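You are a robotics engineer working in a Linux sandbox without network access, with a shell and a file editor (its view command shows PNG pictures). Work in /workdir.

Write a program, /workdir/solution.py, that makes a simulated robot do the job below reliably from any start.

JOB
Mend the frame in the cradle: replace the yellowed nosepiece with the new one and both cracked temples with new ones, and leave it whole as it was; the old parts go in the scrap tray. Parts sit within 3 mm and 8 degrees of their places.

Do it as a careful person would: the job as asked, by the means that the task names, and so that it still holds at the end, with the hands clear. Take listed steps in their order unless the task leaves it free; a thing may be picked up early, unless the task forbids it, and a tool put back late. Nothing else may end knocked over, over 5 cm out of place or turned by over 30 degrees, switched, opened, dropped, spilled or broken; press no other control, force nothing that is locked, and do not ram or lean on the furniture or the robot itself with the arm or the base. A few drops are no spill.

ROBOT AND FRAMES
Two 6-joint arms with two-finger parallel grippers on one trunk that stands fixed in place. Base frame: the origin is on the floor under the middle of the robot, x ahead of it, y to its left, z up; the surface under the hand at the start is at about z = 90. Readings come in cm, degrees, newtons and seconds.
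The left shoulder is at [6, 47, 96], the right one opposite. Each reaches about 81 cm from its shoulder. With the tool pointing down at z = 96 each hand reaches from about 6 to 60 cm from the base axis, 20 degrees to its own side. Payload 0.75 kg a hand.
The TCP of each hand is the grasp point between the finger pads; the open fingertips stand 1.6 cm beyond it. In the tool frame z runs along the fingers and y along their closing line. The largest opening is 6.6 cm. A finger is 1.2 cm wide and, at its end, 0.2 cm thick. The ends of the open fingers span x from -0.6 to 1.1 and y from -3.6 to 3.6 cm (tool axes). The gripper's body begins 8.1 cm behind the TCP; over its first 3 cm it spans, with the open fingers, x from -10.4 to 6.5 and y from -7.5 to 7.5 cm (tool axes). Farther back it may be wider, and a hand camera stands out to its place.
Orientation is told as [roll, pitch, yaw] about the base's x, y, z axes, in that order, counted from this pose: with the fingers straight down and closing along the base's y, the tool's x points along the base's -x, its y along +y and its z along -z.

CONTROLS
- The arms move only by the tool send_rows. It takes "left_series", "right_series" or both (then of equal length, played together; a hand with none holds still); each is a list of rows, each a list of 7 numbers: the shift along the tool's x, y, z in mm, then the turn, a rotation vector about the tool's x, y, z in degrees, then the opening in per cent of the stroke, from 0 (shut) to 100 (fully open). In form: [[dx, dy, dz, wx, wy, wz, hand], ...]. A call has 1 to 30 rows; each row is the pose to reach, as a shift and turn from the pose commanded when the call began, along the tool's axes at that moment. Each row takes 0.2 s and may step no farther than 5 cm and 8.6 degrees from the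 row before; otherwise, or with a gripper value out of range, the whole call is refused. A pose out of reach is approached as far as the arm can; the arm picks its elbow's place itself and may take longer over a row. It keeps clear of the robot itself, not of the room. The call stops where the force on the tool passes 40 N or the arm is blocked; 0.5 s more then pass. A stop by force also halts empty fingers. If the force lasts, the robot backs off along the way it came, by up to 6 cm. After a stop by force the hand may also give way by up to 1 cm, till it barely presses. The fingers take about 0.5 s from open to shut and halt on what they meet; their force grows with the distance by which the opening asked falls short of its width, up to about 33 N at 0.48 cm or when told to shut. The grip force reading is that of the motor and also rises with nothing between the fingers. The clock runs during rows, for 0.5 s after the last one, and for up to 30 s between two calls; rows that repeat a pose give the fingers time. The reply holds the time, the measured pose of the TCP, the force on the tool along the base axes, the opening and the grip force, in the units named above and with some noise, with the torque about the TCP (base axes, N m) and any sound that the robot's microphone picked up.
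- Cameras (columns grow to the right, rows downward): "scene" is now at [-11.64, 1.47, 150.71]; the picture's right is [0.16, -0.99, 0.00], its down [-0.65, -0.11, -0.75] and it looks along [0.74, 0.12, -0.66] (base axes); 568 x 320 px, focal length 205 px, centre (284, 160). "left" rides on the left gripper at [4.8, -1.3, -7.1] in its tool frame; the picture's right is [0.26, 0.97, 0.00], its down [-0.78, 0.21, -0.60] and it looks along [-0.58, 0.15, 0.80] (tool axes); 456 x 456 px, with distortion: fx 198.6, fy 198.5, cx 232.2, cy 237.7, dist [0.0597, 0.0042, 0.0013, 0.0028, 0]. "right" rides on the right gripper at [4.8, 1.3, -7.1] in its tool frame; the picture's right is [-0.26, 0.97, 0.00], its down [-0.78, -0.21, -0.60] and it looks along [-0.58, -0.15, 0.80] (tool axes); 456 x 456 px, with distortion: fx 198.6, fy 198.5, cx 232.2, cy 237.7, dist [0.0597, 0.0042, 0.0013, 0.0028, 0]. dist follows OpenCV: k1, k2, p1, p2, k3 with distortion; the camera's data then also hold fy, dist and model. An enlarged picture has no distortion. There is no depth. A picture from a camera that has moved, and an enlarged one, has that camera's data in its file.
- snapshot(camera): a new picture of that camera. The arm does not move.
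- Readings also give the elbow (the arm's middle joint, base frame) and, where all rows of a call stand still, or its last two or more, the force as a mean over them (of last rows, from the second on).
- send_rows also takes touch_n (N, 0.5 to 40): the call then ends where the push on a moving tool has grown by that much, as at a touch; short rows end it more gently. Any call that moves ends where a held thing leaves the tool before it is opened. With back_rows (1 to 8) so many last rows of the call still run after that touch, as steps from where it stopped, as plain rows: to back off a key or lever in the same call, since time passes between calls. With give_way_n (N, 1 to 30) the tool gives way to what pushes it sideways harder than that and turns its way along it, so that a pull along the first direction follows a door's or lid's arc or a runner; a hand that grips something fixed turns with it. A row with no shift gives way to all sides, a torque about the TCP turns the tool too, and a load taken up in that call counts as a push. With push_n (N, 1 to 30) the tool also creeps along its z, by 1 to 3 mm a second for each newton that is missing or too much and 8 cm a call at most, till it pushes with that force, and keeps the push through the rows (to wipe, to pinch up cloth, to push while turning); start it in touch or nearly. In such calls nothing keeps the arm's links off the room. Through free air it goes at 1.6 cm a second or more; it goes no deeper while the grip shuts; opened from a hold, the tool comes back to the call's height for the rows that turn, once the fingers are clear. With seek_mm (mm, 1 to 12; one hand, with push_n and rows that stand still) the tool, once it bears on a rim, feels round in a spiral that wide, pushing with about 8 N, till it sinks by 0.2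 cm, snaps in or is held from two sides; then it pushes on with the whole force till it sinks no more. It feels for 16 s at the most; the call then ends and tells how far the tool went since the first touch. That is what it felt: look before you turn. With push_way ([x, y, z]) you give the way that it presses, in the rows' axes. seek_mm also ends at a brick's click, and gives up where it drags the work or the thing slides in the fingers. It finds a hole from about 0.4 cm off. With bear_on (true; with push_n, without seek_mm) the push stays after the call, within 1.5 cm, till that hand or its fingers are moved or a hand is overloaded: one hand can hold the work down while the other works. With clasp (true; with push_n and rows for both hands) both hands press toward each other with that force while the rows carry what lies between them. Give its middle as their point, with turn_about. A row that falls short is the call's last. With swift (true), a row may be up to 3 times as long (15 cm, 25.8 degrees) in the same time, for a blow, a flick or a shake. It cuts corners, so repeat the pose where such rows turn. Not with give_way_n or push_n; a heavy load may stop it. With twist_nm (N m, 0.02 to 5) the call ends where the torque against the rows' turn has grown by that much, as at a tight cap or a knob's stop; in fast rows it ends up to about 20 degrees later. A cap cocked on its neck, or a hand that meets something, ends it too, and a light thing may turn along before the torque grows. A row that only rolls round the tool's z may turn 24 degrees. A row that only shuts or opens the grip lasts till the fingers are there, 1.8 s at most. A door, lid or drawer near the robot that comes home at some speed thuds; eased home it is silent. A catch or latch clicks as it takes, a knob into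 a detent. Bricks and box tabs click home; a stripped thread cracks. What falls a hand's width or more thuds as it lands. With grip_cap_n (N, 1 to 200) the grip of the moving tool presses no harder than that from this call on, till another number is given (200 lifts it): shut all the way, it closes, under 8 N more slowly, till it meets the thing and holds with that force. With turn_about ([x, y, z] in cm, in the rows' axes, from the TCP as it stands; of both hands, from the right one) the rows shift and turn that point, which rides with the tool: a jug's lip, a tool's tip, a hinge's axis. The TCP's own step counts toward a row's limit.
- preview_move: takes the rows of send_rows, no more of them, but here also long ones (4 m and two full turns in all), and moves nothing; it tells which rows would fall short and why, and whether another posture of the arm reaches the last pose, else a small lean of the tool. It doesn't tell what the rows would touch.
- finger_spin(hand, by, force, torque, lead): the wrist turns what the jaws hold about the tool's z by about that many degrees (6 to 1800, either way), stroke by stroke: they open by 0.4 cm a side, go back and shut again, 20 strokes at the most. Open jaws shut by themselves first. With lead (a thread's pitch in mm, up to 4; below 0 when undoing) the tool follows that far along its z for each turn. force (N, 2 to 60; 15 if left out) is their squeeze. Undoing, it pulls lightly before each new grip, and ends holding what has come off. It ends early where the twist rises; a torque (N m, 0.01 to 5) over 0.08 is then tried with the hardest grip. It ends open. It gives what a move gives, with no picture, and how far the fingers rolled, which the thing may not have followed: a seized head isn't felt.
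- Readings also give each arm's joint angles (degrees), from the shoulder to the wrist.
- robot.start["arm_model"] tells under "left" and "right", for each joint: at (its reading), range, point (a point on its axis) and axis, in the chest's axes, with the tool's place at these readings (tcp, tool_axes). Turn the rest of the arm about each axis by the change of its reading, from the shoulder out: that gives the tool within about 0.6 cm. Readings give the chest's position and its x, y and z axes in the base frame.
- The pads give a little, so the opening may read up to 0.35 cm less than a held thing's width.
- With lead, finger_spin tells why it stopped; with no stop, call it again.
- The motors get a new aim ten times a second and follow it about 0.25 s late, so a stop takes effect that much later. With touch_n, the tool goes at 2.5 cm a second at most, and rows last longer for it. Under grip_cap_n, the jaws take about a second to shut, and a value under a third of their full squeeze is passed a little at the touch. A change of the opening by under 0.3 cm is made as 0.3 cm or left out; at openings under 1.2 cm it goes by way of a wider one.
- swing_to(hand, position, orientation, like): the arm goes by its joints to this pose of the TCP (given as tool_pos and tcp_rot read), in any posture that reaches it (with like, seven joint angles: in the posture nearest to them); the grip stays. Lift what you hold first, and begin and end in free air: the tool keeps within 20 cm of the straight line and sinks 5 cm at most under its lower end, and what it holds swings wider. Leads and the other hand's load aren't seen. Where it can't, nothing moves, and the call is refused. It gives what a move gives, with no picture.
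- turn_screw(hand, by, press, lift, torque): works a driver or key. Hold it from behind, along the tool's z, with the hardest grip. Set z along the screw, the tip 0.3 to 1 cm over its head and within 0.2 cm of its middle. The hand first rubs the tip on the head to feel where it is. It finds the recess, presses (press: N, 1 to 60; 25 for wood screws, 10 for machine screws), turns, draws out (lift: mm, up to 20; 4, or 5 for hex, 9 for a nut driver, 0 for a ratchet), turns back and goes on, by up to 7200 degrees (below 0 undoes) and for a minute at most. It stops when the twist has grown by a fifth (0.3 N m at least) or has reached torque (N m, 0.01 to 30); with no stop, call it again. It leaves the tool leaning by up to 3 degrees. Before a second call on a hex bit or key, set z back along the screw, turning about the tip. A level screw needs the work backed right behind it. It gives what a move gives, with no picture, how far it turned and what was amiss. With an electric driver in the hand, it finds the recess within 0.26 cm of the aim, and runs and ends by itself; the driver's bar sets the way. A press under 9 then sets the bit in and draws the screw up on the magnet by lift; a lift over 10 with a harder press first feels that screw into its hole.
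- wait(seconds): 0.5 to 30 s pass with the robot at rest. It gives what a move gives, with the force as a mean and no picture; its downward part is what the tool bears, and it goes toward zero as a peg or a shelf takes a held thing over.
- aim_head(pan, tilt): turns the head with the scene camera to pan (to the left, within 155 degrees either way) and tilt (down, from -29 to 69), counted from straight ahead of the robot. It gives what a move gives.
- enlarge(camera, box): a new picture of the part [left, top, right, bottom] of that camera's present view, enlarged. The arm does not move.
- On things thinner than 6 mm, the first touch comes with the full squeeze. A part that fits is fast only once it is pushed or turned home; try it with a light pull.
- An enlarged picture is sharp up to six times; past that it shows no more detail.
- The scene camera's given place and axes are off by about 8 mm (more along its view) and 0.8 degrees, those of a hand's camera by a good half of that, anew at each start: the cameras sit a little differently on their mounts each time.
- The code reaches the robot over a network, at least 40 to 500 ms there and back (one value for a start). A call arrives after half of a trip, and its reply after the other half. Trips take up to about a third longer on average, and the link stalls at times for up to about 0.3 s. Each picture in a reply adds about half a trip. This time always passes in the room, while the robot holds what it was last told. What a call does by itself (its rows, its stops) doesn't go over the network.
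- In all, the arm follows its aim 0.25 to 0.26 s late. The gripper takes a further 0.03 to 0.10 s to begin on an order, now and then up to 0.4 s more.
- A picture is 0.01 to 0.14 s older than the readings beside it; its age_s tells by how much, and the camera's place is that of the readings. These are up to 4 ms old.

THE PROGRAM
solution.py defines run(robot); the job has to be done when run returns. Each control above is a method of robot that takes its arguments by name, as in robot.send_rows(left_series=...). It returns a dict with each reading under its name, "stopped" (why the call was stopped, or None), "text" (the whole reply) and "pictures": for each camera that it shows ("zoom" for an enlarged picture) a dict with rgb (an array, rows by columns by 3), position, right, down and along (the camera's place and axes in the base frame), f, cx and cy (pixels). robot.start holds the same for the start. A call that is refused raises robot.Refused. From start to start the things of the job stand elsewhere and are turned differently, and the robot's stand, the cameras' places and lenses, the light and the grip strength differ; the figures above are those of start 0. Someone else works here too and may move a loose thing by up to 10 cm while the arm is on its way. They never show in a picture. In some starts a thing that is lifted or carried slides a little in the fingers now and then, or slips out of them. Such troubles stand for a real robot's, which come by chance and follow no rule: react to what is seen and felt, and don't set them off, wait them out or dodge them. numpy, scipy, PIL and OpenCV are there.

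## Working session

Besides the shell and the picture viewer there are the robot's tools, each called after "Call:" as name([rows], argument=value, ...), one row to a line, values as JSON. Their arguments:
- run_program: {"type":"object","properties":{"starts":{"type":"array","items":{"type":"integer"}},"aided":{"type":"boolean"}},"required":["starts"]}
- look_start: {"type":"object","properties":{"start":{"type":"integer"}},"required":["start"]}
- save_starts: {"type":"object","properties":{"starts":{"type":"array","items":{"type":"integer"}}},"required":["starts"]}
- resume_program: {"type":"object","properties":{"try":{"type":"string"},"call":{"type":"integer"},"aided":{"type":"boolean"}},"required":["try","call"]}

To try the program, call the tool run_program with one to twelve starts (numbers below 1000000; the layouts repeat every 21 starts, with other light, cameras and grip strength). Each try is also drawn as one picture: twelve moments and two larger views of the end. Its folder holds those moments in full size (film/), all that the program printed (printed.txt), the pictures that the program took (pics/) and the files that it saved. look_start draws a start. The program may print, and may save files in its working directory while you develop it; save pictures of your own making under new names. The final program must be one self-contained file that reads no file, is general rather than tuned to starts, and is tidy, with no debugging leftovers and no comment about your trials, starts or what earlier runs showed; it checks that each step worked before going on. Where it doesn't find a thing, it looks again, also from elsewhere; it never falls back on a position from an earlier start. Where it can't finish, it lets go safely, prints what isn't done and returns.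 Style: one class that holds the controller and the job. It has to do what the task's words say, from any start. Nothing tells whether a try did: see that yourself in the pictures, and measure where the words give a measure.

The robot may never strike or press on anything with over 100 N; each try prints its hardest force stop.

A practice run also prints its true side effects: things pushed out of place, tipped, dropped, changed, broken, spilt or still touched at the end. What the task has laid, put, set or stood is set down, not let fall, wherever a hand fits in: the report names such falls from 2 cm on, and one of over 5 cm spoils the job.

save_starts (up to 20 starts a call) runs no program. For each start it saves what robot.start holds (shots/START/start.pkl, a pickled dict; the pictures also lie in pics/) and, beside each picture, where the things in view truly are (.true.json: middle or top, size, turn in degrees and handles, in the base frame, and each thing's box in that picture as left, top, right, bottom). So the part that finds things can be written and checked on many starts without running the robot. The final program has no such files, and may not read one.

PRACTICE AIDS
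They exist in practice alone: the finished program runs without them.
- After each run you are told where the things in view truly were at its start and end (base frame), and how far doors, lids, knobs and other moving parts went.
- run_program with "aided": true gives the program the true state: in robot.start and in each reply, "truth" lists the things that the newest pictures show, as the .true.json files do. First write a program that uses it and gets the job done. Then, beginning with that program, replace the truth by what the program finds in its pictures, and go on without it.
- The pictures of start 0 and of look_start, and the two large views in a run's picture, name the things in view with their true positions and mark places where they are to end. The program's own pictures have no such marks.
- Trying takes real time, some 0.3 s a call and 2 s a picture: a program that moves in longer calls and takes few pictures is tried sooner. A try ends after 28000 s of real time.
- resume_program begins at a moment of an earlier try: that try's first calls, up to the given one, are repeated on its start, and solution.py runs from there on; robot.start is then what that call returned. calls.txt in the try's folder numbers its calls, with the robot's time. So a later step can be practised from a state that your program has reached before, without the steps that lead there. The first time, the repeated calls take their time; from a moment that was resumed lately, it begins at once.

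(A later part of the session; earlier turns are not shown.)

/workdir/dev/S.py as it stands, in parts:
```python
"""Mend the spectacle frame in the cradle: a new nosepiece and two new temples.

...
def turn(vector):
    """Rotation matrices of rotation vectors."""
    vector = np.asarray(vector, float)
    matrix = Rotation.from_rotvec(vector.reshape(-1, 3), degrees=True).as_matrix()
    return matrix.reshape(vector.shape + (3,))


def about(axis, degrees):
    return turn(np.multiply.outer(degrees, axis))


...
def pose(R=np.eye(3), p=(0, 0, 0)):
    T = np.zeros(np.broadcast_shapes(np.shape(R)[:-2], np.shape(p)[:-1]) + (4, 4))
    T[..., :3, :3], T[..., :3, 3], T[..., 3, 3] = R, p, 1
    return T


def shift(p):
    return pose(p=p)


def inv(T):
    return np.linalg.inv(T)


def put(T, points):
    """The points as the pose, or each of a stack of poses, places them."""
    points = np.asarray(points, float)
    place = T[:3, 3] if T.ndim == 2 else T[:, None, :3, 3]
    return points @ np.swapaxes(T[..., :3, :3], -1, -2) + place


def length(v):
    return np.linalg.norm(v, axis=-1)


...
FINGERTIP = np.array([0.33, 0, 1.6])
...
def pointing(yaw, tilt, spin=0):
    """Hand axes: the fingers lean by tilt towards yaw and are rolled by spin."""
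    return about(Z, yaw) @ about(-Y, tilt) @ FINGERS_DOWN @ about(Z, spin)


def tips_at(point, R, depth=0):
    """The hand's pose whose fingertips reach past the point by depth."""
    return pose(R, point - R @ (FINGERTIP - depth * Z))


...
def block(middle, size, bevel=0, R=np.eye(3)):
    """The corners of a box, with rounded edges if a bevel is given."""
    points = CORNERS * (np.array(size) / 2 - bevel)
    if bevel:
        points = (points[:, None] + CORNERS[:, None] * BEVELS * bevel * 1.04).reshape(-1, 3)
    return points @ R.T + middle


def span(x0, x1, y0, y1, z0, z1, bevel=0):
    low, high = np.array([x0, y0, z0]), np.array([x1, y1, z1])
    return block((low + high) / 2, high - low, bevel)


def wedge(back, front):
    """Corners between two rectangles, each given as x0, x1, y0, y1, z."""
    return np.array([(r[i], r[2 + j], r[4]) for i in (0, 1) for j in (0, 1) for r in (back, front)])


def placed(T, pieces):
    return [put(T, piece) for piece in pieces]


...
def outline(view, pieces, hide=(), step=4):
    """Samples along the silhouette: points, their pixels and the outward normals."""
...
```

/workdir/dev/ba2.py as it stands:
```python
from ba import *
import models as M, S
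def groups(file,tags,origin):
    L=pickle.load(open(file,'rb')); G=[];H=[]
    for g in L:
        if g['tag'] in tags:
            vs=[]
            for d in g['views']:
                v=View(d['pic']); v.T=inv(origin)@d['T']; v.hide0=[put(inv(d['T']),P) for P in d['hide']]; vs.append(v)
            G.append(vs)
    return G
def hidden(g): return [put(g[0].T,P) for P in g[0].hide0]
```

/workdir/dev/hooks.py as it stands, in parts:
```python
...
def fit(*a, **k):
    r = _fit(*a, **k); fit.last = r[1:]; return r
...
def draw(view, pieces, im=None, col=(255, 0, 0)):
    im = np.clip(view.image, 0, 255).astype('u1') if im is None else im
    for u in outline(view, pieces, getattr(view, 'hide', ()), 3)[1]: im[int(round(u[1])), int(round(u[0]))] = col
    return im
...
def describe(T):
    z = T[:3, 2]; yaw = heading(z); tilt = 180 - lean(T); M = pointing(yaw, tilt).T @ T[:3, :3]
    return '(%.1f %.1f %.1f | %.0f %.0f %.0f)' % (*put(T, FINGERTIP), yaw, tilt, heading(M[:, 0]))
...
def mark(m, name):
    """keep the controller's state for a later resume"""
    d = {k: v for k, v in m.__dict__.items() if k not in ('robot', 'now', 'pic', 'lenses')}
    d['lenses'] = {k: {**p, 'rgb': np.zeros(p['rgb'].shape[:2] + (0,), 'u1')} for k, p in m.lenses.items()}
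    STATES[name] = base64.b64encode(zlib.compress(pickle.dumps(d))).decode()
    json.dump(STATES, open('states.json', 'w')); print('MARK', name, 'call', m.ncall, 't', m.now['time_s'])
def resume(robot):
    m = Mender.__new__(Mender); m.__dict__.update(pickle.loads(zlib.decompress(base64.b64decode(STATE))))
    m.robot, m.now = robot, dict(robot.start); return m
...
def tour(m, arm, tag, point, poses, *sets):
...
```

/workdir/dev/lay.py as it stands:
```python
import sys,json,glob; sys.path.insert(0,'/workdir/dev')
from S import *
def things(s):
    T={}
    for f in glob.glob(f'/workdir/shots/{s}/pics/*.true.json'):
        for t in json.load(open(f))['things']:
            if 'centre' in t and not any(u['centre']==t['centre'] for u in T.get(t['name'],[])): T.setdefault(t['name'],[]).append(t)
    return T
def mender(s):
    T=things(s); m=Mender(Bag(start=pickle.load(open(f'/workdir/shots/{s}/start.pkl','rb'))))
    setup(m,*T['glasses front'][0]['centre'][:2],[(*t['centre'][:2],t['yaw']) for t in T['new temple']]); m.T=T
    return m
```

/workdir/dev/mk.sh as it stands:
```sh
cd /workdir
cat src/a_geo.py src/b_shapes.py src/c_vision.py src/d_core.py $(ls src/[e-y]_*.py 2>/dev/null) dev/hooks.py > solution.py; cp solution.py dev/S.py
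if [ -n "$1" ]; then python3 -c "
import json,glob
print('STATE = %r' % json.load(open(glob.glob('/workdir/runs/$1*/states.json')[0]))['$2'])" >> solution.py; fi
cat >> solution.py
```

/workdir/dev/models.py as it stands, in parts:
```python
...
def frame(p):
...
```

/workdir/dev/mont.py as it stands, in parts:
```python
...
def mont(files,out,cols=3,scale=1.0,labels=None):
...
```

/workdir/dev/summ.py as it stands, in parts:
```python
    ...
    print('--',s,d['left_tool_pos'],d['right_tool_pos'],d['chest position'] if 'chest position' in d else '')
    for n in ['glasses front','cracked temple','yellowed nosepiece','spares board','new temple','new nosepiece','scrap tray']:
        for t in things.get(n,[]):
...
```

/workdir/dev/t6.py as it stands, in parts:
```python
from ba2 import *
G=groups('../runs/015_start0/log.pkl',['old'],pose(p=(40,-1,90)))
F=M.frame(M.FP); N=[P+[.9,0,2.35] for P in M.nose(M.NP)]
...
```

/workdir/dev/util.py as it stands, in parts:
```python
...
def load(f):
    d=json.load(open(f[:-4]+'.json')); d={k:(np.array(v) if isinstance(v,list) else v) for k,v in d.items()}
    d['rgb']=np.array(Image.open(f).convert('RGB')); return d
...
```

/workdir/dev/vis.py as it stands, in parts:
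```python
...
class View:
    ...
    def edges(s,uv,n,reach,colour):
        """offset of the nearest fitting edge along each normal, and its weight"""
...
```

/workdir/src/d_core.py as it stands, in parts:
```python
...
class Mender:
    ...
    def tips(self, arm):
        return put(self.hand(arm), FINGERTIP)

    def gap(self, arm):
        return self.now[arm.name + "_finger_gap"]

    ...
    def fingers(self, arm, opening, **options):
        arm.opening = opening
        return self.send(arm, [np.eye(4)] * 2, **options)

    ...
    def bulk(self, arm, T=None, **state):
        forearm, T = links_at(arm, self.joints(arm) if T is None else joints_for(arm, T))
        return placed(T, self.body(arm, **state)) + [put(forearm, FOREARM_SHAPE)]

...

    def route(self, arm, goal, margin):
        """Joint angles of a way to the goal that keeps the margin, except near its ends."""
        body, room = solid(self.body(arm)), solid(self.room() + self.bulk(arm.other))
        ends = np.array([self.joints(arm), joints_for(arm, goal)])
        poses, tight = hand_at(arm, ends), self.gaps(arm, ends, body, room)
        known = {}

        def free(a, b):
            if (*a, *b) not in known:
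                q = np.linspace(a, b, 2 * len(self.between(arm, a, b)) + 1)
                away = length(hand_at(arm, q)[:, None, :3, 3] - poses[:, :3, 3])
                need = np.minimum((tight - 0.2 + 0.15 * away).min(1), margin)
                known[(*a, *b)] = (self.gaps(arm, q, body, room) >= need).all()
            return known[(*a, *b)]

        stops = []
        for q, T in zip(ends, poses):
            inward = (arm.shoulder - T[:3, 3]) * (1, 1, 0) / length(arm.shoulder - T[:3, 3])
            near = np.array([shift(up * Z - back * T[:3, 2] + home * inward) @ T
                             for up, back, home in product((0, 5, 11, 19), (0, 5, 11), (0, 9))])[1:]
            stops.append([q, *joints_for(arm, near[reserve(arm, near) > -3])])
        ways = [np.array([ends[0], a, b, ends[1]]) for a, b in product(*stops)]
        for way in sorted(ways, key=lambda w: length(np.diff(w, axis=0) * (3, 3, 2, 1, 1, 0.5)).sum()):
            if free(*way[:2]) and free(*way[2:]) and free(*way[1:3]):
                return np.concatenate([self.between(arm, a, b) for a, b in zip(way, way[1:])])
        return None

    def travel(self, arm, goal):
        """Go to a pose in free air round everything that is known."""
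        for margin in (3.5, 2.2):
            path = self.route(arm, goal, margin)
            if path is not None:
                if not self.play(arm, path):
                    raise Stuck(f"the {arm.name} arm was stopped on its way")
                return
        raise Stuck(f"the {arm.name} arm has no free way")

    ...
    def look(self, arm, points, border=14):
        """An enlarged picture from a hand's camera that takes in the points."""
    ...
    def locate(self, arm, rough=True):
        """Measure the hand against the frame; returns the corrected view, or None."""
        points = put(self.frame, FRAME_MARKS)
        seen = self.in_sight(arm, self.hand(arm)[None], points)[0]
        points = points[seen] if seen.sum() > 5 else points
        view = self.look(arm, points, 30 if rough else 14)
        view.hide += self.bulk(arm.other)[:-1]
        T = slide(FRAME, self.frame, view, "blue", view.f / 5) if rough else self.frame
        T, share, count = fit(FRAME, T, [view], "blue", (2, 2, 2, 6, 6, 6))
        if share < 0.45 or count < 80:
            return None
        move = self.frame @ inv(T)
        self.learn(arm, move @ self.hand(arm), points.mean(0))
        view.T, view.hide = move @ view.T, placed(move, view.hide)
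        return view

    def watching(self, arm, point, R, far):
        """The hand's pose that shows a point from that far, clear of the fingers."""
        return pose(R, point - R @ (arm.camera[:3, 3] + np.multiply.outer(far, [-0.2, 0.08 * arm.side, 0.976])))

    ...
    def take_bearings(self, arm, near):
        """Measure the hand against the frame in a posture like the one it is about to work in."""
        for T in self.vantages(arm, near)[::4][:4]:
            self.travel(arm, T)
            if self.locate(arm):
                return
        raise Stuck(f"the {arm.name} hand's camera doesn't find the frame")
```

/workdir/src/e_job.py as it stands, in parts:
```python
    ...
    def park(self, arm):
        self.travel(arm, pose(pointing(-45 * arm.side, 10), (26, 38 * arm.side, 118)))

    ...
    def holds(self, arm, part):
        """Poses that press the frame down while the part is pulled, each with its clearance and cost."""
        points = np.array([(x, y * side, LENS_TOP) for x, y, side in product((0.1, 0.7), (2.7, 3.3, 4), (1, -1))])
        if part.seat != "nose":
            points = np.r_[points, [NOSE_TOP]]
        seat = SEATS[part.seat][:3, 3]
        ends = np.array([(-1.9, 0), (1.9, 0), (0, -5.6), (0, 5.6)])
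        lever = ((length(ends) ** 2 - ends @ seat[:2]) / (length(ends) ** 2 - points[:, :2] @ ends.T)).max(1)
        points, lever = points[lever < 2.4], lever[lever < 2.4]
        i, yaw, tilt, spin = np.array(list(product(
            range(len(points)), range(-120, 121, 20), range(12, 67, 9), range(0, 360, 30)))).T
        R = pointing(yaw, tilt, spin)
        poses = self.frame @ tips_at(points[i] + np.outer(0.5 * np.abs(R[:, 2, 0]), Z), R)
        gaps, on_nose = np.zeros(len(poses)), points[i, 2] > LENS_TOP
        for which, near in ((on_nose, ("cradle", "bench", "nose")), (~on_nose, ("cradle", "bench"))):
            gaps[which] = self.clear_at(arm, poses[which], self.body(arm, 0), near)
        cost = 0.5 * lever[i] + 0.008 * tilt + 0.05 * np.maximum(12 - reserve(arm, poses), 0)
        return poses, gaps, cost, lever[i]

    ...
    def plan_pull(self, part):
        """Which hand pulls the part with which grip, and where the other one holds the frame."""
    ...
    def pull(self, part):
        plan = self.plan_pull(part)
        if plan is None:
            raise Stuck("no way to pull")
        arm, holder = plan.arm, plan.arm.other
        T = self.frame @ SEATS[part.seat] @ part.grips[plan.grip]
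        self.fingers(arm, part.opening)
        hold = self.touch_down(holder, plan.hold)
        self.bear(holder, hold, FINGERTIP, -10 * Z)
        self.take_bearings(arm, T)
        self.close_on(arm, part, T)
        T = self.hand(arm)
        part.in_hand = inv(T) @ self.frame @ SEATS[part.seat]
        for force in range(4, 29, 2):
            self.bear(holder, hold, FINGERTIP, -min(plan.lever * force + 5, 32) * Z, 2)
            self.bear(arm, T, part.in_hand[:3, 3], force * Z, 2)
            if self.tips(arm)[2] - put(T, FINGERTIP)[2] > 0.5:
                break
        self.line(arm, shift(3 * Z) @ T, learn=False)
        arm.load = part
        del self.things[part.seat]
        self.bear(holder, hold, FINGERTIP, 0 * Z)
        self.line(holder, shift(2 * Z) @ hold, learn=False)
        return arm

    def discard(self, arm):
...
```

View /workdir/dev/m.png

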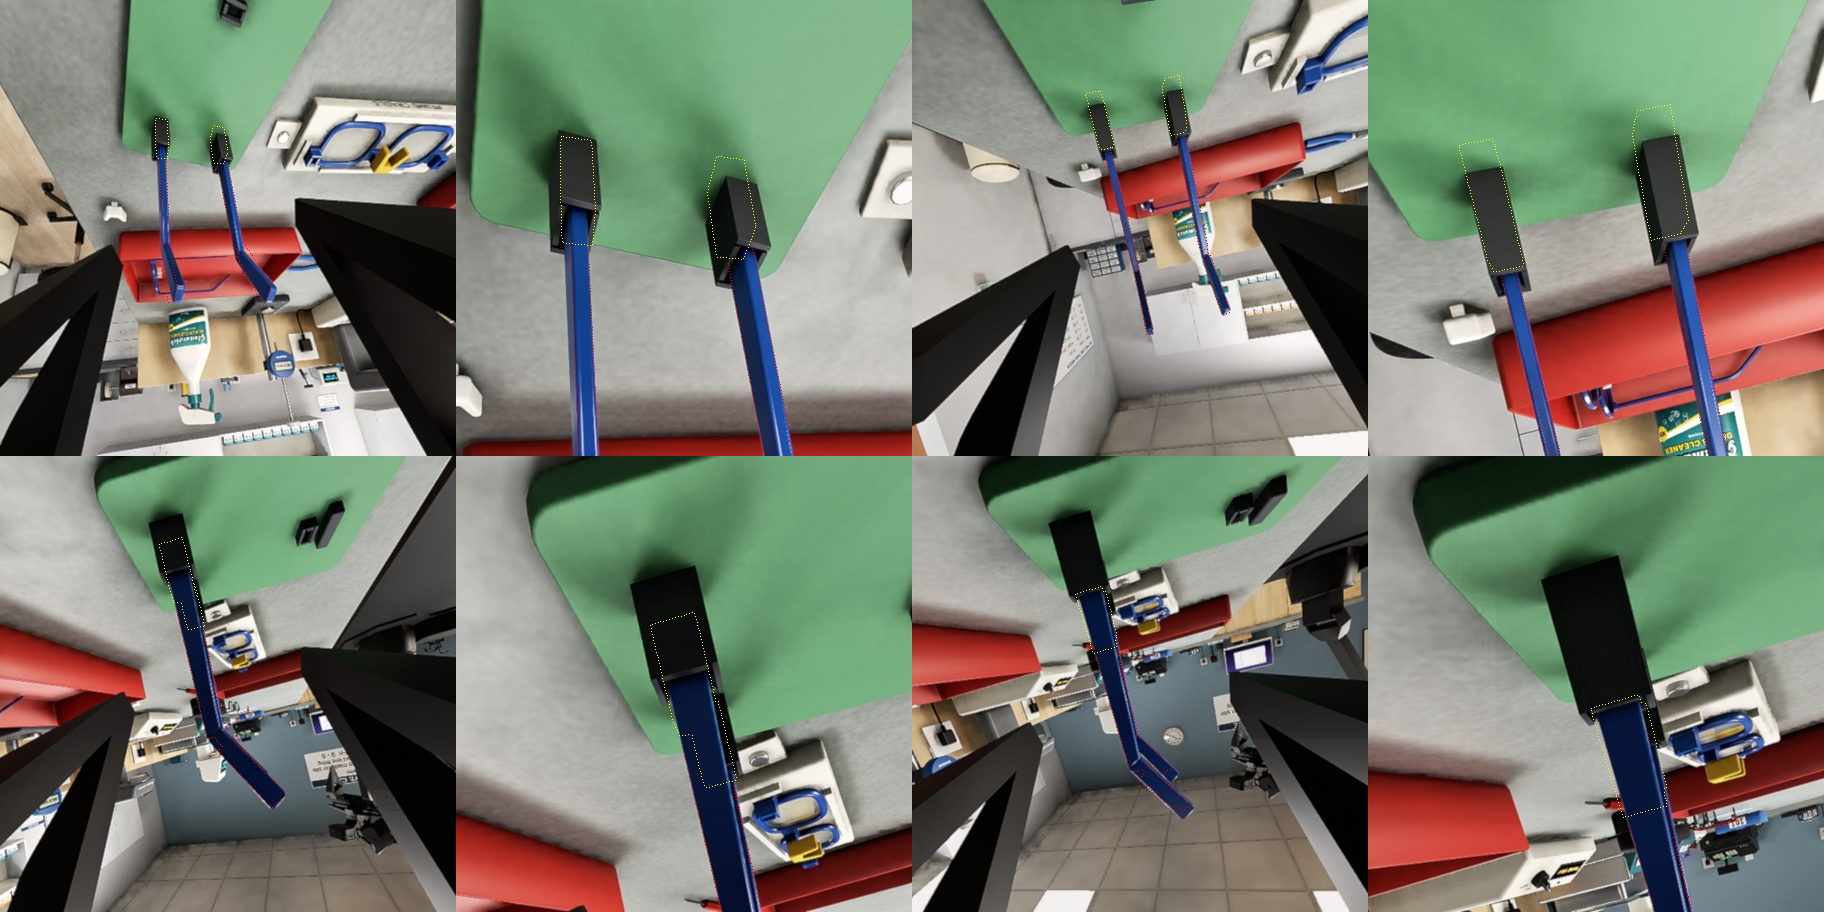

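```bash
cd /workdir/dev; cat >> ba2.py <<'E'
def joint(objs,par,G,free,reaches,prior={},cam=(.3,.7)):
    """objs: (make, colour, hide(par))"""
    p0=dict(par); X0=np.zeros((len(G),6))
    for reach in reaches:
        data=[]
        for oi,(make,colour,hide) in enumerate(objs):
            W=make(par)
            for gi,g in enumerate(G):
                for v in g:
                    S=v.outline(W,hidden(g)+hide(par,v))
                    if not len(S): continue
                    o,w,_=v.edges(S[:,7:9],S[:,9:11],reach,colour); k=w>0; S=S[k]
                    if k.any(): data.append((oi,gi,v,S,S[:,7:9]+o[k,None]*S[:,9:11],w[k]))
        def res(x):
            q={**par,**dict(zip(free,x))}; Ws=[o[0](q) for o in objs]; sts=[np.r_[0,np.cumsum([len(P) for P in W])] for W in Ws]; Vs=[np.concatenate(W) for W in Ws]; out=[]
            X=x[len(free):].reshape(-1,6); Rs=[turn(a[3:]) for a in X]
            for oi,gi,v,S,tg,w in data:
                o=sts[oi][S[:,0].astype(int)]; V=Vs[oi]; P=V[o+S[:,1].astype(int)]*(1-S[:,3:4])+V[o+S[:,2].astype(int)]*S[:,3:4]
                out.append(((v.pix(P@Rs[gi].T+X[gi,:3])-tg)*S[:,9:11]).sum(1)*np.sqrt(w))
            return np.concatenate(out+[[(q[n]-p0[n])/prior.get(n,.3) for n in free],((X+X0)/np.repeat(cam,3)).ravel()])
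        r=least_squares(res,np.r_[[par[n] for n in free],np.zeros(6*len(G))],loss='cauchy',f_scale=max(.6,reach/5),x_scale='jac',max_nfev=12)
        par={**par,**dict(zip(free,r.x))}; X=r.x[len(free):].reshape(-1,6); X0+=X
        for g,x in zip(G,X):
            for v in g: v.T=inv(pose(turn(x[3:]),x[:3]))@v.T
    print('med',np.median(np.abs(r.fun)),X0.round(2)); return {k:round(float(v),3) for k,v in par.items()}
E
cat > t9.py <<'E'
from ba2 import *
O=pose(rz(-13),(35.6,-16.8,90))
G=groups('../runs/015_start0/log.pkl',['spare'],O)
def two(q):
    R=ry(-q['ea']); one=[span(-q['w']/2,q['w']/2,-q['t']/2,q['t']/2,0,q['l'],q['r']),block(np.array([q['ex'],0,q['l']])+R[:,2]*(q['el']/2-q['e0']),[q['ew'],q['et'],q['el']],q['r'],R)]
    return [put(pose(turn([q['a'+k],q['b'+k],0]),(q['hc']+q['x'+k],s*q['sep']/2,1.6)),P) for s,k in ((1,'1'),(-1,'2')) for P in one]
def holders(q): return [span(q['hc']-q['hx']/2,q['hc']+q['hx']/2,s*q['sep']/2-q['hy']/2,s*q['sep']/2+q['hy']/2,q['h0'],q['h1']) for s in (1,-1)]
def board(q):
    a=np.radians(np.arange(0,91,15)); r=q['brad']
    return [np.array([(sx*(7-r+r*np.cos(t)),sy*(5-r+r*np.sin(t)),z) for t in a for sx in (1,-1) for sy in (1,-1) for z in (0,q['h0'])])]
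q=dict(w=1.,t=.4,l=9.8,r=.04,ea=31,el=3.9,ew=1.,et=.4,e0=0.,ex=0.,sep=4.8,a1=0,a2=0,b1=0,b2=0,x1=0,x2=0,hx=1.5,hy=.9,h0=.6,h1=3.4,hc=4.6,brad=.8)
objs=[(two,'blue',lambda q,v:holders(q)),(holders,'dark',lambda q,v:[]),(board,'green',lambda q,v:holders(q)+two(q))]
q=joint(objs,q,G,'w t l ea el ew et ex a1 b1 x1 a2 b2 x2 sep hx hy h0 hc brad'.split(),(25,18,12,8,6,4,3,3),dict(ea=10,a1=2,b1=2,a2=2,b2=2,l=1,el=1)); print(q)
P=np.concatenate(two({**q,'a2':0,'b2':0})[2:]); print(P.min(0),P.max(0))
pickle.dump((G,q),open('G3.pkl','wb')); H=holders(q)
mont([Image.fromarray(draw(v,H+board(q),im=draw(v,two(q),hidden(g)+H),col=(255,255,0))) for g in G for v in g],'m.png',4,1)
E
python3 t9.py; python3 - <<'E'
from lay import *
for s in list(range(14,20))+[22,23,30,32,35,36,37,38]:
    T=things(s); f=T['glasses front'][0]['centre']; n=T.get('new nosepiece',[{}])[0]; b=T.get('spares board',[dict(centre=f,yaw=0)])[0]
    print(s,s%21,f[:2],'nose',n.get('centre'),n.get('yaw'),n.get('tilt'),'board',np.round(np.subtract(b['centre'],f)[:2],1),b['yaw'])
E
```

```text
med 0.19852062707251888 [[ 0.27  0.1  -0.11  0.45 -0.4  -0.3 ]
 [-0.03 -0.05 -0.37 -0.05  0.55  0.01]
 [ 0.45 -0.23 -0.3   0.01 -0.68 -1.42]
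 [ 0.38 -0.31 -0.47 -0.46 -0.38 -1.57]]
{'w': 0.77, 't': 0.432, 'l': 10.111, 'r': 0.04, 'ea': 30.316, 'el': 3.495, 'ew': 0.885, 'et': 0.378, 'e0': 0.0, 'ex': -0.272, 'sep': 4.841, 'a1': -0.095, 'a2': 0.003, 'b1': 0.687, 'b2': -0.86, 'x1': -0.056, 'x2': 0.142, 'hx': 1.684, 'hy': 1.021, 'h0': 0.782, 'h1': 3.4, 'hc': 4.512, 'brad': 0.754}
[ 2.25 -2.64  1.6 ] [ 5.04 -2.2  14.94]
14 14 [40.0, 19.0] nose [29.4, -0.3, 90.6] -87.0 20 board [0. 0.] 0
15 15 [40.0, -1.0] nose None None None board [ -4.1 -16.9] -83.0
16 16 [40.0, -1.0] nose None None None board [ -2.7 -18.7] -69.0
17 17 [40.0, 14.0] nose [46.0, 4.2, 90.6] -70.0 20 board [0. 0.] 0
18 18 [40.0, 19.0] nose [34.5, -7.3, 90.6] -108.0 20 board [ -2.3 -15.5] -97.0
19 19 [40.0, 9.0] nose [49.5, 4.2, 90.6] 10.0 20 board [ -3.6 -21. ] -98.0
22 1 [40.0, -1.0] nose [50.3, -10.8, 90.6] 49.0 20 board [ -5.3 -21. ] -79.0
23 2 [40.0, 19.0] nose [47.2, 28.2, 90.6] -128.0 20 board [  1.4 -19.3] -82.0
30 9 [40.0, -1.0] nose [48.4, -3.1, 90.6] 52.0 20 board [ -4.5 -20.6] -80.0
32 11 [40.0, -1.0] nose None None None board [ -3.5 -18.2] -97.0
35 14 [40.0, 19.0] nose [29.4, -0.3, 90.6] -87.0 20 board [  1.1 -17.2] -76.0
36 15 [40.0, -1.0] nose [50.2, -11.6, 90.6] 72.0 20 board [ -4.1 -16.9] -83.0
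37 16 [40.0, -1.0] nose None None None board [ -2.7 -18.7] -69.0
38 17 [40.0, 14.0] nose [46.0, 4.2, 90.6] -70.0 20 board [0. 0.] 0
```

View /workdir/dev/m.png

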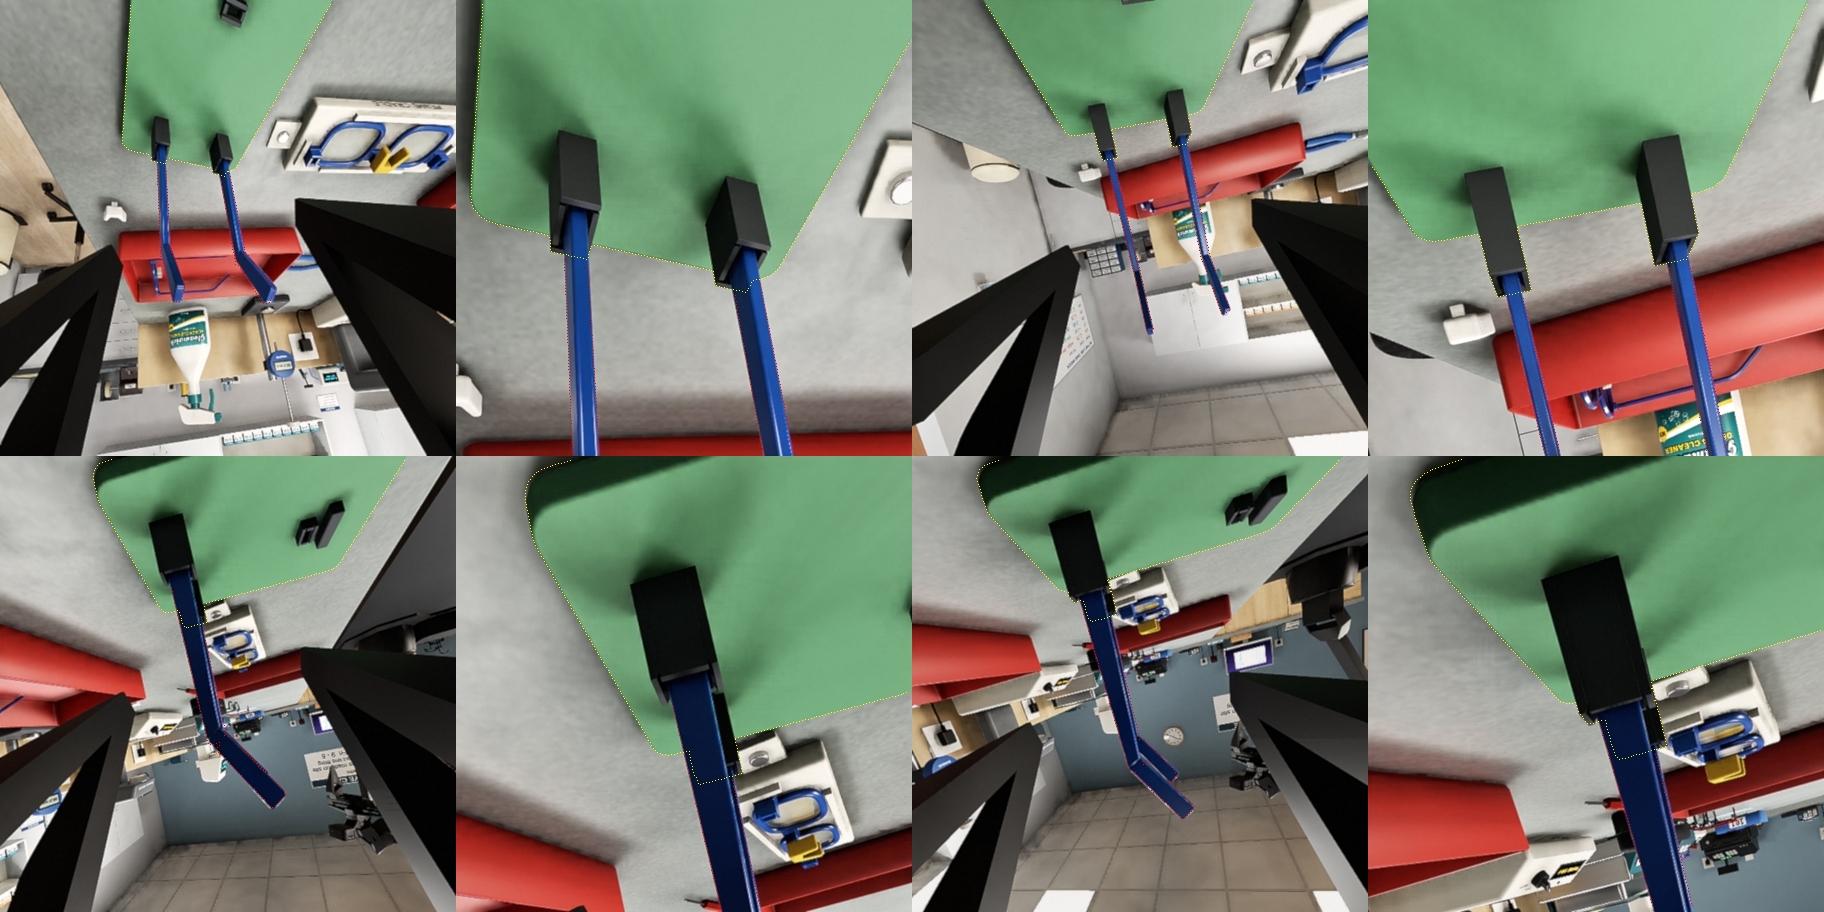

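```bash
cd /workdir; cat > src/b_shapes.py <<'E'
# ---------------------------------------------------------------------------- the work
# The frame's origin is on the bench under its middle; a part's is where its peg begins.

BENCH, LENS_TOP, TRAY_FLOOR = 90.0, 1.5, 0.4
SEATS = {"left": shift((0.8, 6.35, 2.48)), "right": shift((0.8, -6.35, 2.48)), "nose": shift((0.8, 0, 2.29))}


def grid(*choices):
    """Every combination of the choices, as one array for each."""
    return np.array(list(product(*choices)), float).T


def both_sides(pieces):
    return pieces + [piece * (1, -1, 1) for piece in pieces]


def rim():
    """A lens's rim: a tube along a rounded rectangle, in convex pieces."""
    t, u = np.radians(np.arange(0, 361, 11.25)), np.radians(np.arange(0, 360, 22.5))
    way, half = np.c_[np.cos(t), np.sin(t), 0 * t], np.array([1.9, 2.35, 1])
    line, out = np.sign(way) * np.abs(way) ** 0.56 * half, np.sign(way) * np.abs(way) ** 1.44 / half
    rings = (line + (0, 3.3, 1.44))[:, None] + 0.237 * (
        (out / length(out)[:, None])[:, None] * np.cos(u)[:, None] + np.outer(np.sin(u), Z))
    return [np.r_[a, b] for a, b in zip(rings, rings[1:])]


def nose_shape(bevel):
    wing = block((-0.625, 0.754, 0.6), (2.08, 0.455, 1.02), 0.8 * bevel, about(Z, -13))
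    return [span(-0.4, 0.4, -0.83, 0.83, 0, 1.12, bevel), *both_sides([wing]),
            span(-0.15, 0.15, -0.25, 0.25, -0.5, 0.1)]


def temple_shape():
    ear = block((-1.15, 0, 11.6), (0.85, 0.4, 3.5), 0, about(Y, -30))
    return [wedge((-0.6, 0.6, -0.2, 0.2, 0), (-0.4, 0.4, -0.2, 0.2, 10.1)), ear,
            span(-0.3, 0.3, -0.15, 0.15, -0.6, 0.1)]


FRAME = both_sides(rim() + [span(0.22, 1.38, 5.6, 6.8, 1.2, 1.8, 0.1), span(0.225, 1.375, 5.925, 6.775, 1.7, 2.48)])
FRAME += [span(0.33, 1.27, -1.1, 1.1, 1.22, 1.68, 0.08), span(0.375, 1.225, -0.5, 0.5, 1.6, 2.28)]
FRAME_MARKS = np.array([(1.9 * np.cos(a), side * (3.3 + 2.4 * np.sin(a)), 1.7) for side in (1, -1)
                        for a in np.radians(np.arange(0, 360, 36))] + [(0.8, 6.9, 1.7), (0.8, -6.9, 1.7)])
CRADLE_RIDGE = span(-2.7, -2.25, -5, 5, 1.2, 1.7)
CRADLE_BULK = [span(-3.2, 3.2, -9.8, 9.8, 0, 0.5), span(-3.2, 3.2, -7.8, 7.8, 0, 1.7)]
TRAY_BULK = both_sides([span(-9.5, 9.5, 5.1, 5.5, 0, 3.5)]) + [span(x - 0.2, x + 0.2, -5.5, 5.5, 0, 3.5) for x in (-9.3, 9.3)]
NOSE, NOSE_BULK, TEMPLE = nose_shape(0.24), nose_shape(0), temple_shape()
TEMPLE_BULK = TEMPLE
NOSE_TOP = (0.8, 0, 3.41)


def temple_part(seat):
    """A temple: the ways to grip it, and to lay it in the tray."""
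    height, yaw, skew, tilt, spin = grid((3.5, 5, 6.5, 8), range(0, 360, 90), (0, -12, 12), range(30, 101, 10), (0, 180))
    grips = tips_at(np.outer(height, Z), pointing(yaw + skew, tilt, spin), 0.65)
    cost = 0.03 * height + 0.03 * np.abs(skew) + 0.004 * np.abs(tilt - 65)
    y, way, yaw, slope, roll = grid((-2, 0, 2), (0, 180), (-15, 0, 15), (75, 90, 105), range(0, 360, 30))
    middle = np.array([-0.7, 0, 6.5])
    lying = pose(about(Z, way + yaw) @ about(Y, slope) @ about(Z, roll), np.outer(y, Y)) @ shift(-middle)
    return Bag(seat=seat, shape=TEMPLE, bulk=TEMPLE_BULK, grips=grips, grip_cost=cost, opening=2.2, release=1.8,
               middle=middle, lying=lying)


def nose_part():
    """A nosepiece: gripped across its wings, or from the end of a wing to the back of its bar."""
    yaw, tilt, bank, spin = grid((0, 180), range(0, 56, 8), (0, -10, 10), (0, 180))
    across = tips_at(np.array([-0.55, 0, 0.6]), about(X, bank) @ pointing(yaw, tilt, spin), 0.35)
    cost = 0.004 * tilt + 0.04 * np.abs(bank)
    side, skew, tilt, bank, spin = grid((1, -1), (0, 13, 24), range(0, 65, 8), (0, -10, 10), (0, 180))
    along = tips_at(np.c_[0 * side - 0.62, -0.72 * side, 0 * side + 0.6],
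                    about(Y, bank) @ pointing(side * (90 + skew), tilt, spin), 0.35)
    cost = np.r_[cost, 0.2 + 0.004 * tilt + 0.04 * np.abs(bank) + 0.01 * np.abs(skew - 10)]
    x, y, yaw, slope, roll = grid((-4, 0, 4), (-2, 0, 2), range(0, 360, 30), (-30, 0, 30), (-40, 0, 40))
    middle = np.array([-0.5, 0, 0.4])
    lying = pose(about(Z, yaw) @ about(Y, slope) @ about(X, roll), np.c_[x, y, 0 * x]) @ shift(-middle)
    return Bag(seat="nose", shape=NOSE, bulk=NOSE_BULK, grips=np.r_[across, along], grip_cost=cost, opening=3.2, release=3.3,
               middle=middle, lying=lying)


E
python3 - <<'E'
s=open('/workdir/src/e_job.py').read()
s=s.replace("product((0.1, 0.7), (2.7, 3.3, 4), (1, -1))","product((0.1, 0.7), (2.1, 2.7, 3.3, 4), (1, -1))")
s=s.replace("ends = np.array([(-1.9, 0), (1.9, 0), (0, -5.6), (0, 5.6)])","ends = np.array([(-1.9, 0), (1.9, 0), (0, -6.7), (0, 6.7)])")
s=s.replace("lever[lever < 2.4]","lever[lever < 2.5]").replace("points[lever < 2.4]","points[lever < 2.5]")
open('/workdir/src/e_job.py','w').write(s)
E
bash dev/mk.sh </dev/null; cd dev; cat > t5.py <<'E'
from lay import *
import time
for s in (0,1,2,6,8,12,17):
    m=mender(s); del m.things['left'],m.things['right']; p=nose_part(); t=time.time(); pl=m.plan_pull(p)
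    print(s,m.frame[:2,3],'NONE' if pl is None else (pl.arm.name,describe(m.frame@SEATS['nose']@p.grips[pl.grip]),'hold',describe(pl.hold),'lever %.1f tight %.1f fall %.1f'%(pl.lever,pl.tight,pl.fall)),round(time.time()-t,1))
E
python3 t5.py
```

```text
0 [40. -1.] ('left', '(40.1 -0.5 92.6 | -103 32 180)', 'hold', '(40.1 -5.0 91.7 | 20 48 120)', 'lever 2.5 tight 1.9 fall 1.4') 3.7
1 [40. -1.] ('left', '(40.1 -0.5 92.6 | -103 32 180)', 'hold', '(40.1 -4.3 91.8 | 40 39 30)', 'lever 2.0 tight 1.7 fall 1.4') 3.8
2 [40. 19.] ('left', '(40.2 19.7 92.5 | 0 0 -77)', 'hold', '(40.1 15.7 91.9 | 80 57 -30)', 'lever 2.0 tight 1.4 fall 1.3') 0.9
6 [45. 19.] ('left', '(45.2 19.7 92.5 | -103 8 180)', 'hold', '(45.1 16.3 91.9 | 40 57 30)', 'lever 1.7 tight 0.8 fall 1.3') 0.3
8 [40.  9.] ('left', '(40.2 9.6 92.6 | -103 16 180)', 'hold', '(40.1 5.7 91.8 | 40 48 30)', 'lever 2.0 tight 1.6 fall 1.3') 1.7
12 [45. -6.] ('left', '(45.1 -5.5 92.6 | -103 40 -0)', 'hold', '(45.1 -10.0 91.5 | 60 30 -90)', 'lever 2.5 tight 1.9 fall 1.4') 3.5
17 [40. 14.] ('left', '(40.2 14.7 92.5 | -103 8 180)', 'hold', '(40.1 11.3 91.9 | 40 57 30)', 'lever 1.7 tight 1.3 fall 1.3') 1.5
```

```bash
cd /workdir; sed -i 's/cost = 0.5 \* lever\[i\]/cost = 1.0 * lever[i]/' src/e_job.py; python3 - <<'E'
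s=open('/workdir/src/e_job.py').read()
s=s.replace('''            if self.tips(arm)[2] - put(T, FINGERTIP)[2] > 0.5:''','''            print(force, self.gap(arm), self.tips(arm) - put(T, FINGERTIP), self.tips(holder) - put(hold, FINGERTIP))
            if self.tips(arm)[2] - put(T, FINGERTIP)[2] > 0.5:''')
s=s.replace('''        view.hide += self.bulk(arm.other)[:-1]''','''        view.hide += self.bulk(arm.other)[:-1] + [put(self.frame, CRADLE_RIDGE)]''')
open('/workdir/src/e_job.py','w').write(s)
s=open('/workdir/src/d_core.py').read()
s=s.replace('''        view.hide += self.bulk(arm.other)[:-1]''','''        view.hide += self.bulk(arm.other)[:-1] + [put(self.frame, CRADLE_RIDGE)]''')
open('/workdir/src/d_core.py','w').write(s)
E
bash dev/mk.sh 015 bare <<'E'
def run(robot):
    m=resume(robot); m.things['nose']=placed(m.frame@SEATS['nose'],NOSE_BULK)
    a=m.pull(nose_part()); print('call',m.ncall)
    m.look(a,m.tips(a),40)
    m.discard(a); m.park(a.other); m.fingers(a.other,6.6);  m.fingers(a,6.6)
    F=put(m.frame,FRAME_MARKS); N=put(m.frame,span(0,1.6,-.8,.8,1.2,2.6))
    tour(m,a,'empty',(40.5,-1,92.3),[(-20,25,0,13),(-60,45,0,13),(-85,50,0,15)],F,N)
    m.take_bearings(a,m.watching(a,np.array([40,-1,91.5]),pointing(-20*a.side,40),20)); print(fit.last)
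    m.park(a); mark(m,'empty')
    a=m.right; m.things['back']=[span(53.5,80,-26,-2,90,94.3),span(64,80,-31,50,90,118)]
    P=np.array([49.3,-25.4,90.6])
    tour(m,a,'new',P,[(20,10,0,14),(20,15,90,14),(20,15,-90,14),(20,20,180,14),(0,35,0,14),(50,35,0,14),(90,35,0,14),(120,45,0,15)],P+block(0,(4,4,4)))
    m.park(a)
E
```

```text
(no output)
```

Call:
resume_program(try="015_start0", call=126, aided=true)

```text
start 0: the program crashed; ended at 281 s after 36 calls; force stops 0; side effects: none; picture: runs/016_start0/film.png
truly, at the start (base frame, cm): glasses front middle [40.0, -1.0, 91.8], turned -90.0 degrees; new nosepiece middle [49.3, -25.4, 90.6], turned 81.0 degrees; new temple middle [39.6, -15.2, 97.9], turned -103.0 degrees; new temple middle [38.5, -19.9, 97.9], turned -103.0 degrees; cracked temple middle [39.9, 5.4, 98.9], turned -90.0 degrees; cracked temple middle [39.9, -7.3, 98.9], turned -90.0 degrees; scrap tray top [39.5, 17.5, 90.4], turned -90.0 degrees; spares board middle [35.6, -16.8, 91.7], turned -103.0 degrees; scrap tray middle [39.5, 17.5, 91.7], turned -90.0 degrees; blue round glasses left temple middle [55.4, -14.5, 92.9], turned to 0.0 degrees (shut 85.0, open 0.0); optical screwdriver middle [54.7, 17.4, 90.5], turned -84.0 degrees; glasses middle [62.0, -22.0, 92.5], turned 0.0 degrees; job tray middle [62.0, -14.0, 92.1], turned 0.0 degrees; right bench top drawer middle [41.6, -2.0, 77.3], slid to -0.0 (shut 0.0, open 29.0); black glasses case lid middle [57.0, 36.0, 94.6], turned to -0.0 degrees (shut 0.0, open 105.0); blue round glasses right temple middle [68.6, -14.5, 92.9], turned to 0.0 degrees (shut 85.0, open 0.0)
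truly, at the end (base frame, cm): glasses front middle [40.0, -1.1, 91.8], turned -90.0 degrees; new temple middle [39.6, -15.2, 97.9], turned -103.0 degrees; new temple middle [38.5, -19.9, 97.9], turned -103.0 degrees; yellowed nosepiece middle [39.6, 18.0, 91.4], turned -100.0 degrees; cracked temple middle [40.0, 17.8, 90.6], turned 75.0 degrees; cracked temple middle [40.9, 20.4, 90.9], turned -165.0 degrees; scrap tray top [39.5, 17.5, 90.4], turned -90.0 degrees; scrap tray middle [39.5, 17.5, 91.7], turned -90.0 degrees; spares board middle [35.6, -16.8, 91.7], turned -103.0 degrees; optical screwdriver middle [54.7, 17.4, 90.5], turned -84.0 degrees; right bench top drawer middle [41.6, -2.0, 77.3], slid to -0.0 (shut 0.0, open 29.0); job tray middle [62.0, -14.0, 92.1], turned 0.0 degrees; black glasses case lid middle [57.0, 36.0, 94.6], turned to -0.0 degrees (shut 0.0, open 105.0); glasses case middle [57.0, 36.0, 91.4], turned -90.0 degrees; glasses middle [62.0, -22.0, 92.5], turned 0.0 degrees; nose pad pliers arm middle [66.7, 7.4, 90.5], turned to -0.0 degrees (shut 0.0, open 25.0)
truly, parts that move: blue round glasses left temple turns from 85 (shut) to 0 (open) degrees: 0 at the start, 0 to 0 on the way, 0 at the end; right bench top drawer slides from 0 (shut) to 290 (open) mm: -0 at the start, -0 to -0 on the way, -0 at the end; black glasses case lid turns from 0 (shut) to 105 (open) degrees: -0 at the start, -0 to -0 on the way, -0 at the end; blue round glasses right temple turns from 85 (shut) to 0 (open) degrees: 0 at the start, 0 to 0 on the way, 0 at the end; nose pad pliers arm turns from 0 (shut) to 25 (open) degrees: -0 at the start, -0 to -0 on the way, -0 at the end
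   >> 136 stopped in row 3 (right hand): the force on the tool changed by as much as was asked; the commanded pose now lies on the row's line, as far along as the tool got
4 1.97 [-0.01  0.01  0.  ] [ 0.05 -0.04 -0.06]
6 1.97 [-0.01  0.02  0.01] [ 0.05 -0.02 -0.07]
8 1.97 [-0.01  0.02 -0.01] [ 0.05 -0.03 -0.07]
   >> 153 heard: pop
10 1.97 [ 0.18 -0.27  0.95] [ 0.07 -0.01 -0.09]
call 156
Traceback (most recent call last):
  File "solution.py", line 963, in run
    m.discard(a); m.park(a.other); m.fingers(a.other,6.6);  m.fingers(a,6.6)
                  ~~~~~~^^^^^^^^^
  File "solution.py", line 752, in park
    self.travel(arm, pose(pointing(-45 * arm.side, 10), (26, 38 * arm.side, 118)))
    ~~~~~~~~~~~^^^^^^^^^^^^^^^^^^^^^^^^^^^^^^^^^^^^^^^^^^^^^^^^^^^^^^^^^^^^^^^^^^^
  File "solution.py", line 640, in travel
    raise Stuck(f"the {arm.name} arm has no free way")
<run_path>.Stuck: the right arm has no free way
```

```bash
cd /workdir; tail -12 runs/016_start0/calls.txt | cut -c1-150; cat >> dev/hooks.py <<'E'
import traceback
_init = Mender.__init__
def init(self, robot): _init(self, robot); self.ncall = 0; CUR.append(self)
Mender.__init__ = init; CUR = []
_resume = resume
def resume(robot): CUR.append(_resume(robot)); return CUR[-1]
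def run(robot):
    try: test(robot)
    except Exception:
        print(traceback.format_exc()[-900:])
    m = CUR[-1]; mark(m, 'end'); pickle.dump({k: v for k, v in m.now.items() if k != 'pictures'}, open('now.pkl', 'wb'))
E
cat >> dev/lay.py <<'E'
import S
def ended(run,name='end'):
    d=glob.glob(f'/workdir/runs/{run}*')[0]; S.STATE=json.load(open(d+'/states.json'))[name]
    return S.resume(Bag(start=pickle.load(open(d+'/now.pkl','rb'))))
E
python3 - <<'E'
s=open('/workdir/src/d_core.py').read()
s=s.replace('''    def route(self, arm, goal, margin):''','''    def route(self, arm, goal, margin, sideways):''')
s=s.replace("tight - 0.2 + 0.15 * away","tight - 0.2 + 0.04 * margin * away")
s=s.replace('''            near = np.array([shift(up * Z - back * T[:3, 2] + home * inward) @ T
                             for up, back, home in product((0, 5, 11, 19), (0, 5, 11), (0, 9))])[1:]
''','''            aside = [0 * Z, 9 * inward] + [sideways * v for v in (X, -X, Y, -Y) if sideways]
            near = np.array([shift(up * Z - back * T[:3, 2] + way) @ T
                             for up, back, way in product((0, 5, 11, 19), (0, 5, 11), aside)])[1:]
''')
s=s.replace('''        for margin in (3.5, 2.2):
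            path = self.route(arm, goal, margin)''','''        for margin, sideways in (3.5, 0), (2.2, 0), (2.2, 4), (1.2, 2):
            path = self.route(arm, goal, margin, sideways)''')
open('/workdir/src/d_core.py','w').write(s)
E
bash dev/mk.sh 015 bare <<'E'
def test(robot):
    m=resume(robot); m.things['nose']=placed(m.frame@SEATS['nose'],NOSE_BULK)
    a=m.pull(nose_part()); print('call',m.ncall)
    m.look(a,m.tips(a),40)
    m.discard(a); m.park(a.other); m.fingers(a.other,6.6);  m.fingers(a,6.6)
    F=put(m.frame,FRAME_MARKS); N=put(m.frame,span(0,1.6,-.8,.8,1.2,2.6))
    tour(m,a,'empty',(40.5,-1,92.3),[(-20,25,0,13),(-60,45,0,13),(-85,50,0,15)],F,N)
    m.take_bearings(a,m.watching(a,np.array([40,-1,91.5]),pointing(-20*a.side,40),20)); print(fit.last)
    m.park(a); mark(m,'empty')
    a=m.right; m.things['back']=[span(53.5,80,-26,-2,90,94.3),span(64,80,-31,50,90,118)]
    P=np.array([49.3,-25.4,90.6])
    tour(m,a,'new',P,[(20,10,0,14),(20,15,90,14),(20,15,-90,14),(20,20,180,14),(0,35,0,14),(50,35,0,14),(90,35,0,14),(120,45,0,15)],P+block(0,(4,4,4)))
    m.park(a)
E
```

```text
151 264.0 s send_rows
152 265.1 s send_rows
153 266.3 s send_rows
154 267.5 s send_rows
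155 269.1 s send_rows
156 270.4 s send_rows
157 270.6 s enlarge
158 274.0 s send_rows
159 275.1 s send_rows
160 277.8 s send_rows
161 279.2 s send_rows
162 280.9 s send_rows
```

Call:
resume_program(try="015_start0", call=126)

```text
start 0: the program ran to its end; ended at 333 s after 59 calls; force stops 0; side effects: none; picture: runs/017_start0/film.png
truly, at the start (base frame, cm): glasses front middle [40.0, -1.0, 91.8], turned -90.0 degrees; new nosepiece middle [49.3, -25.4, 90.6], turned 81.0 degrees; new temple middle [39.6, -15.2, 97.9], turned -103.0 degrees; new temple middle [38.5, -19.9, 97.9], turned -103.0 degrees; cracked temple middle [39.9, 5.4, 98.9], turned -90.0 degrees; cracked temple middle [39.9, -7.3, 98.9], turned -90.0 degrees; scrap tray top [39.5, 17.5, 90.4], turned -90.0 degrees; spares board middle [35.6, -16.8, 91.7], turned -103.0 degrees; scrap tray middle [39.5, 17.5, 91.7], turned -90.0 degrees; blue round glasses left temple middle [55.4, -14.5, 92.9], turned to 0.0 degrees (shut 85.0, open 0.0); optical screwdriver middle [54.7, 17.4, 90.5], turned -84.0 degrees; glasses middle [62.0, -22.0, 92.5], turned 0.0 degrees; job tray middle [62.0, -14.0, 92.1], turned 0.0 degrees; right bench top drawer middle [41.6, -2.0, 77.3], slid to -0.0 (shut 0.0, open 29.0); black glasses case lid middle [57.0, 36.0, 94.6], turned to -0.0 degrees (shut 0.0, open 105.0); blue round glasses right temple middle [68.6, -14.5, 92.9], turned to 0.0 degrees (shut 85.0, open 0.0)
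truly, at the end (base frame, cm): glasses front middle [40.0, -1.1, 91.8], turned -91.0 degrees; new nosepiece middle [49.3, -25.4, 90.6], turned 81.0 degrees; new temple middle [39.6, -15.2, 97.9], turned -103.0 degrees; new temple middle [38.5, -19.9, 97.9], turned -103.0 degrees; yellowed nosepiece middle [39.4, 18.0, 91.3], turned -97.0 degrees; cracked temple middle [40.0, 17.8, 90.6], turned 73.0 degrees; cracked temple middle [40.9, 20.4, 90.9], turned -165.0 degrees; scrap tray top [39.5, 17.5, 90.4], turned -90.0 degrees; spares board middle [35.6, -16.8, 91.7], turned -103.0 degrees; scrap tray middle [39.5, 17.5, 91.7], turned -90.0 degrees; black glasses case lid middle [57.0, 36.0, 94.6], turned to -0.0 degrees (shut 0.0, open 105.0); glasses case middle [57.0, 36.0, 91.4], turned -90.0 degrees; glasses middle [54.0, 57.4, 92.1], turned -84.0 degrees; optical screwdriver middle [54.7, 17.4, 90.5], turned -84.0 degrees
truly, parts that move: blue round glasses left temple turns from 85 (shut) to 0 (open) degrees: 0 at the start, 0 to 0 on the way, 0 at the end; right bench top drawer slides from 0 (shut) to 290 (open) mm: -0 at the start, -0 to -0 on the way, -0 at the end; black glasses case lid turns from 0 (shut) to 105 (open) degrees: -0 at the start, -0 to -0 on the way, -0 at the end; blue round glasses right temple turns from 85 (shut) to 0 (open) degrees: 0 at the start, 0 to 0 on the way, 0 at the end; nose pad pliers arm turns from 0 (shut) to 25 (open) degrees: -0 at the start, -0 to -0 on the way, -0 at the end
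   >> 136 stopped in row 4 (right hand): the force on the tool changed by as much as was asked; the commanded pose now lies on the row's line, as far along as the tool got
4 1.96 [-0.   -0.01 -0.01] [ 0.06 -0.05 -0.06]
6 1.96 [-0.01 -0.   -0.01] [ 0.06 -0.04 -0.07]
8 1.96 [ 0.    0.   -0.01] [ 0.05 -0.04 -0.07]
   >> 152 heard: pop
10 1.96 [ 0.23 -0.36  1.31] [ 0.06 -0.03 -0.08]
call 155
(np.float64(0.9538461538461539), np.int64(310))
MARK empty call 176 t 310.4
skip new 20 15 -90 14 1.1
skip new 20 20 180 14 0.7
skip new 0 35 0 14 0.2
skip new 120 45 0 15 1.2
MARK end call 185 t 332.4
```

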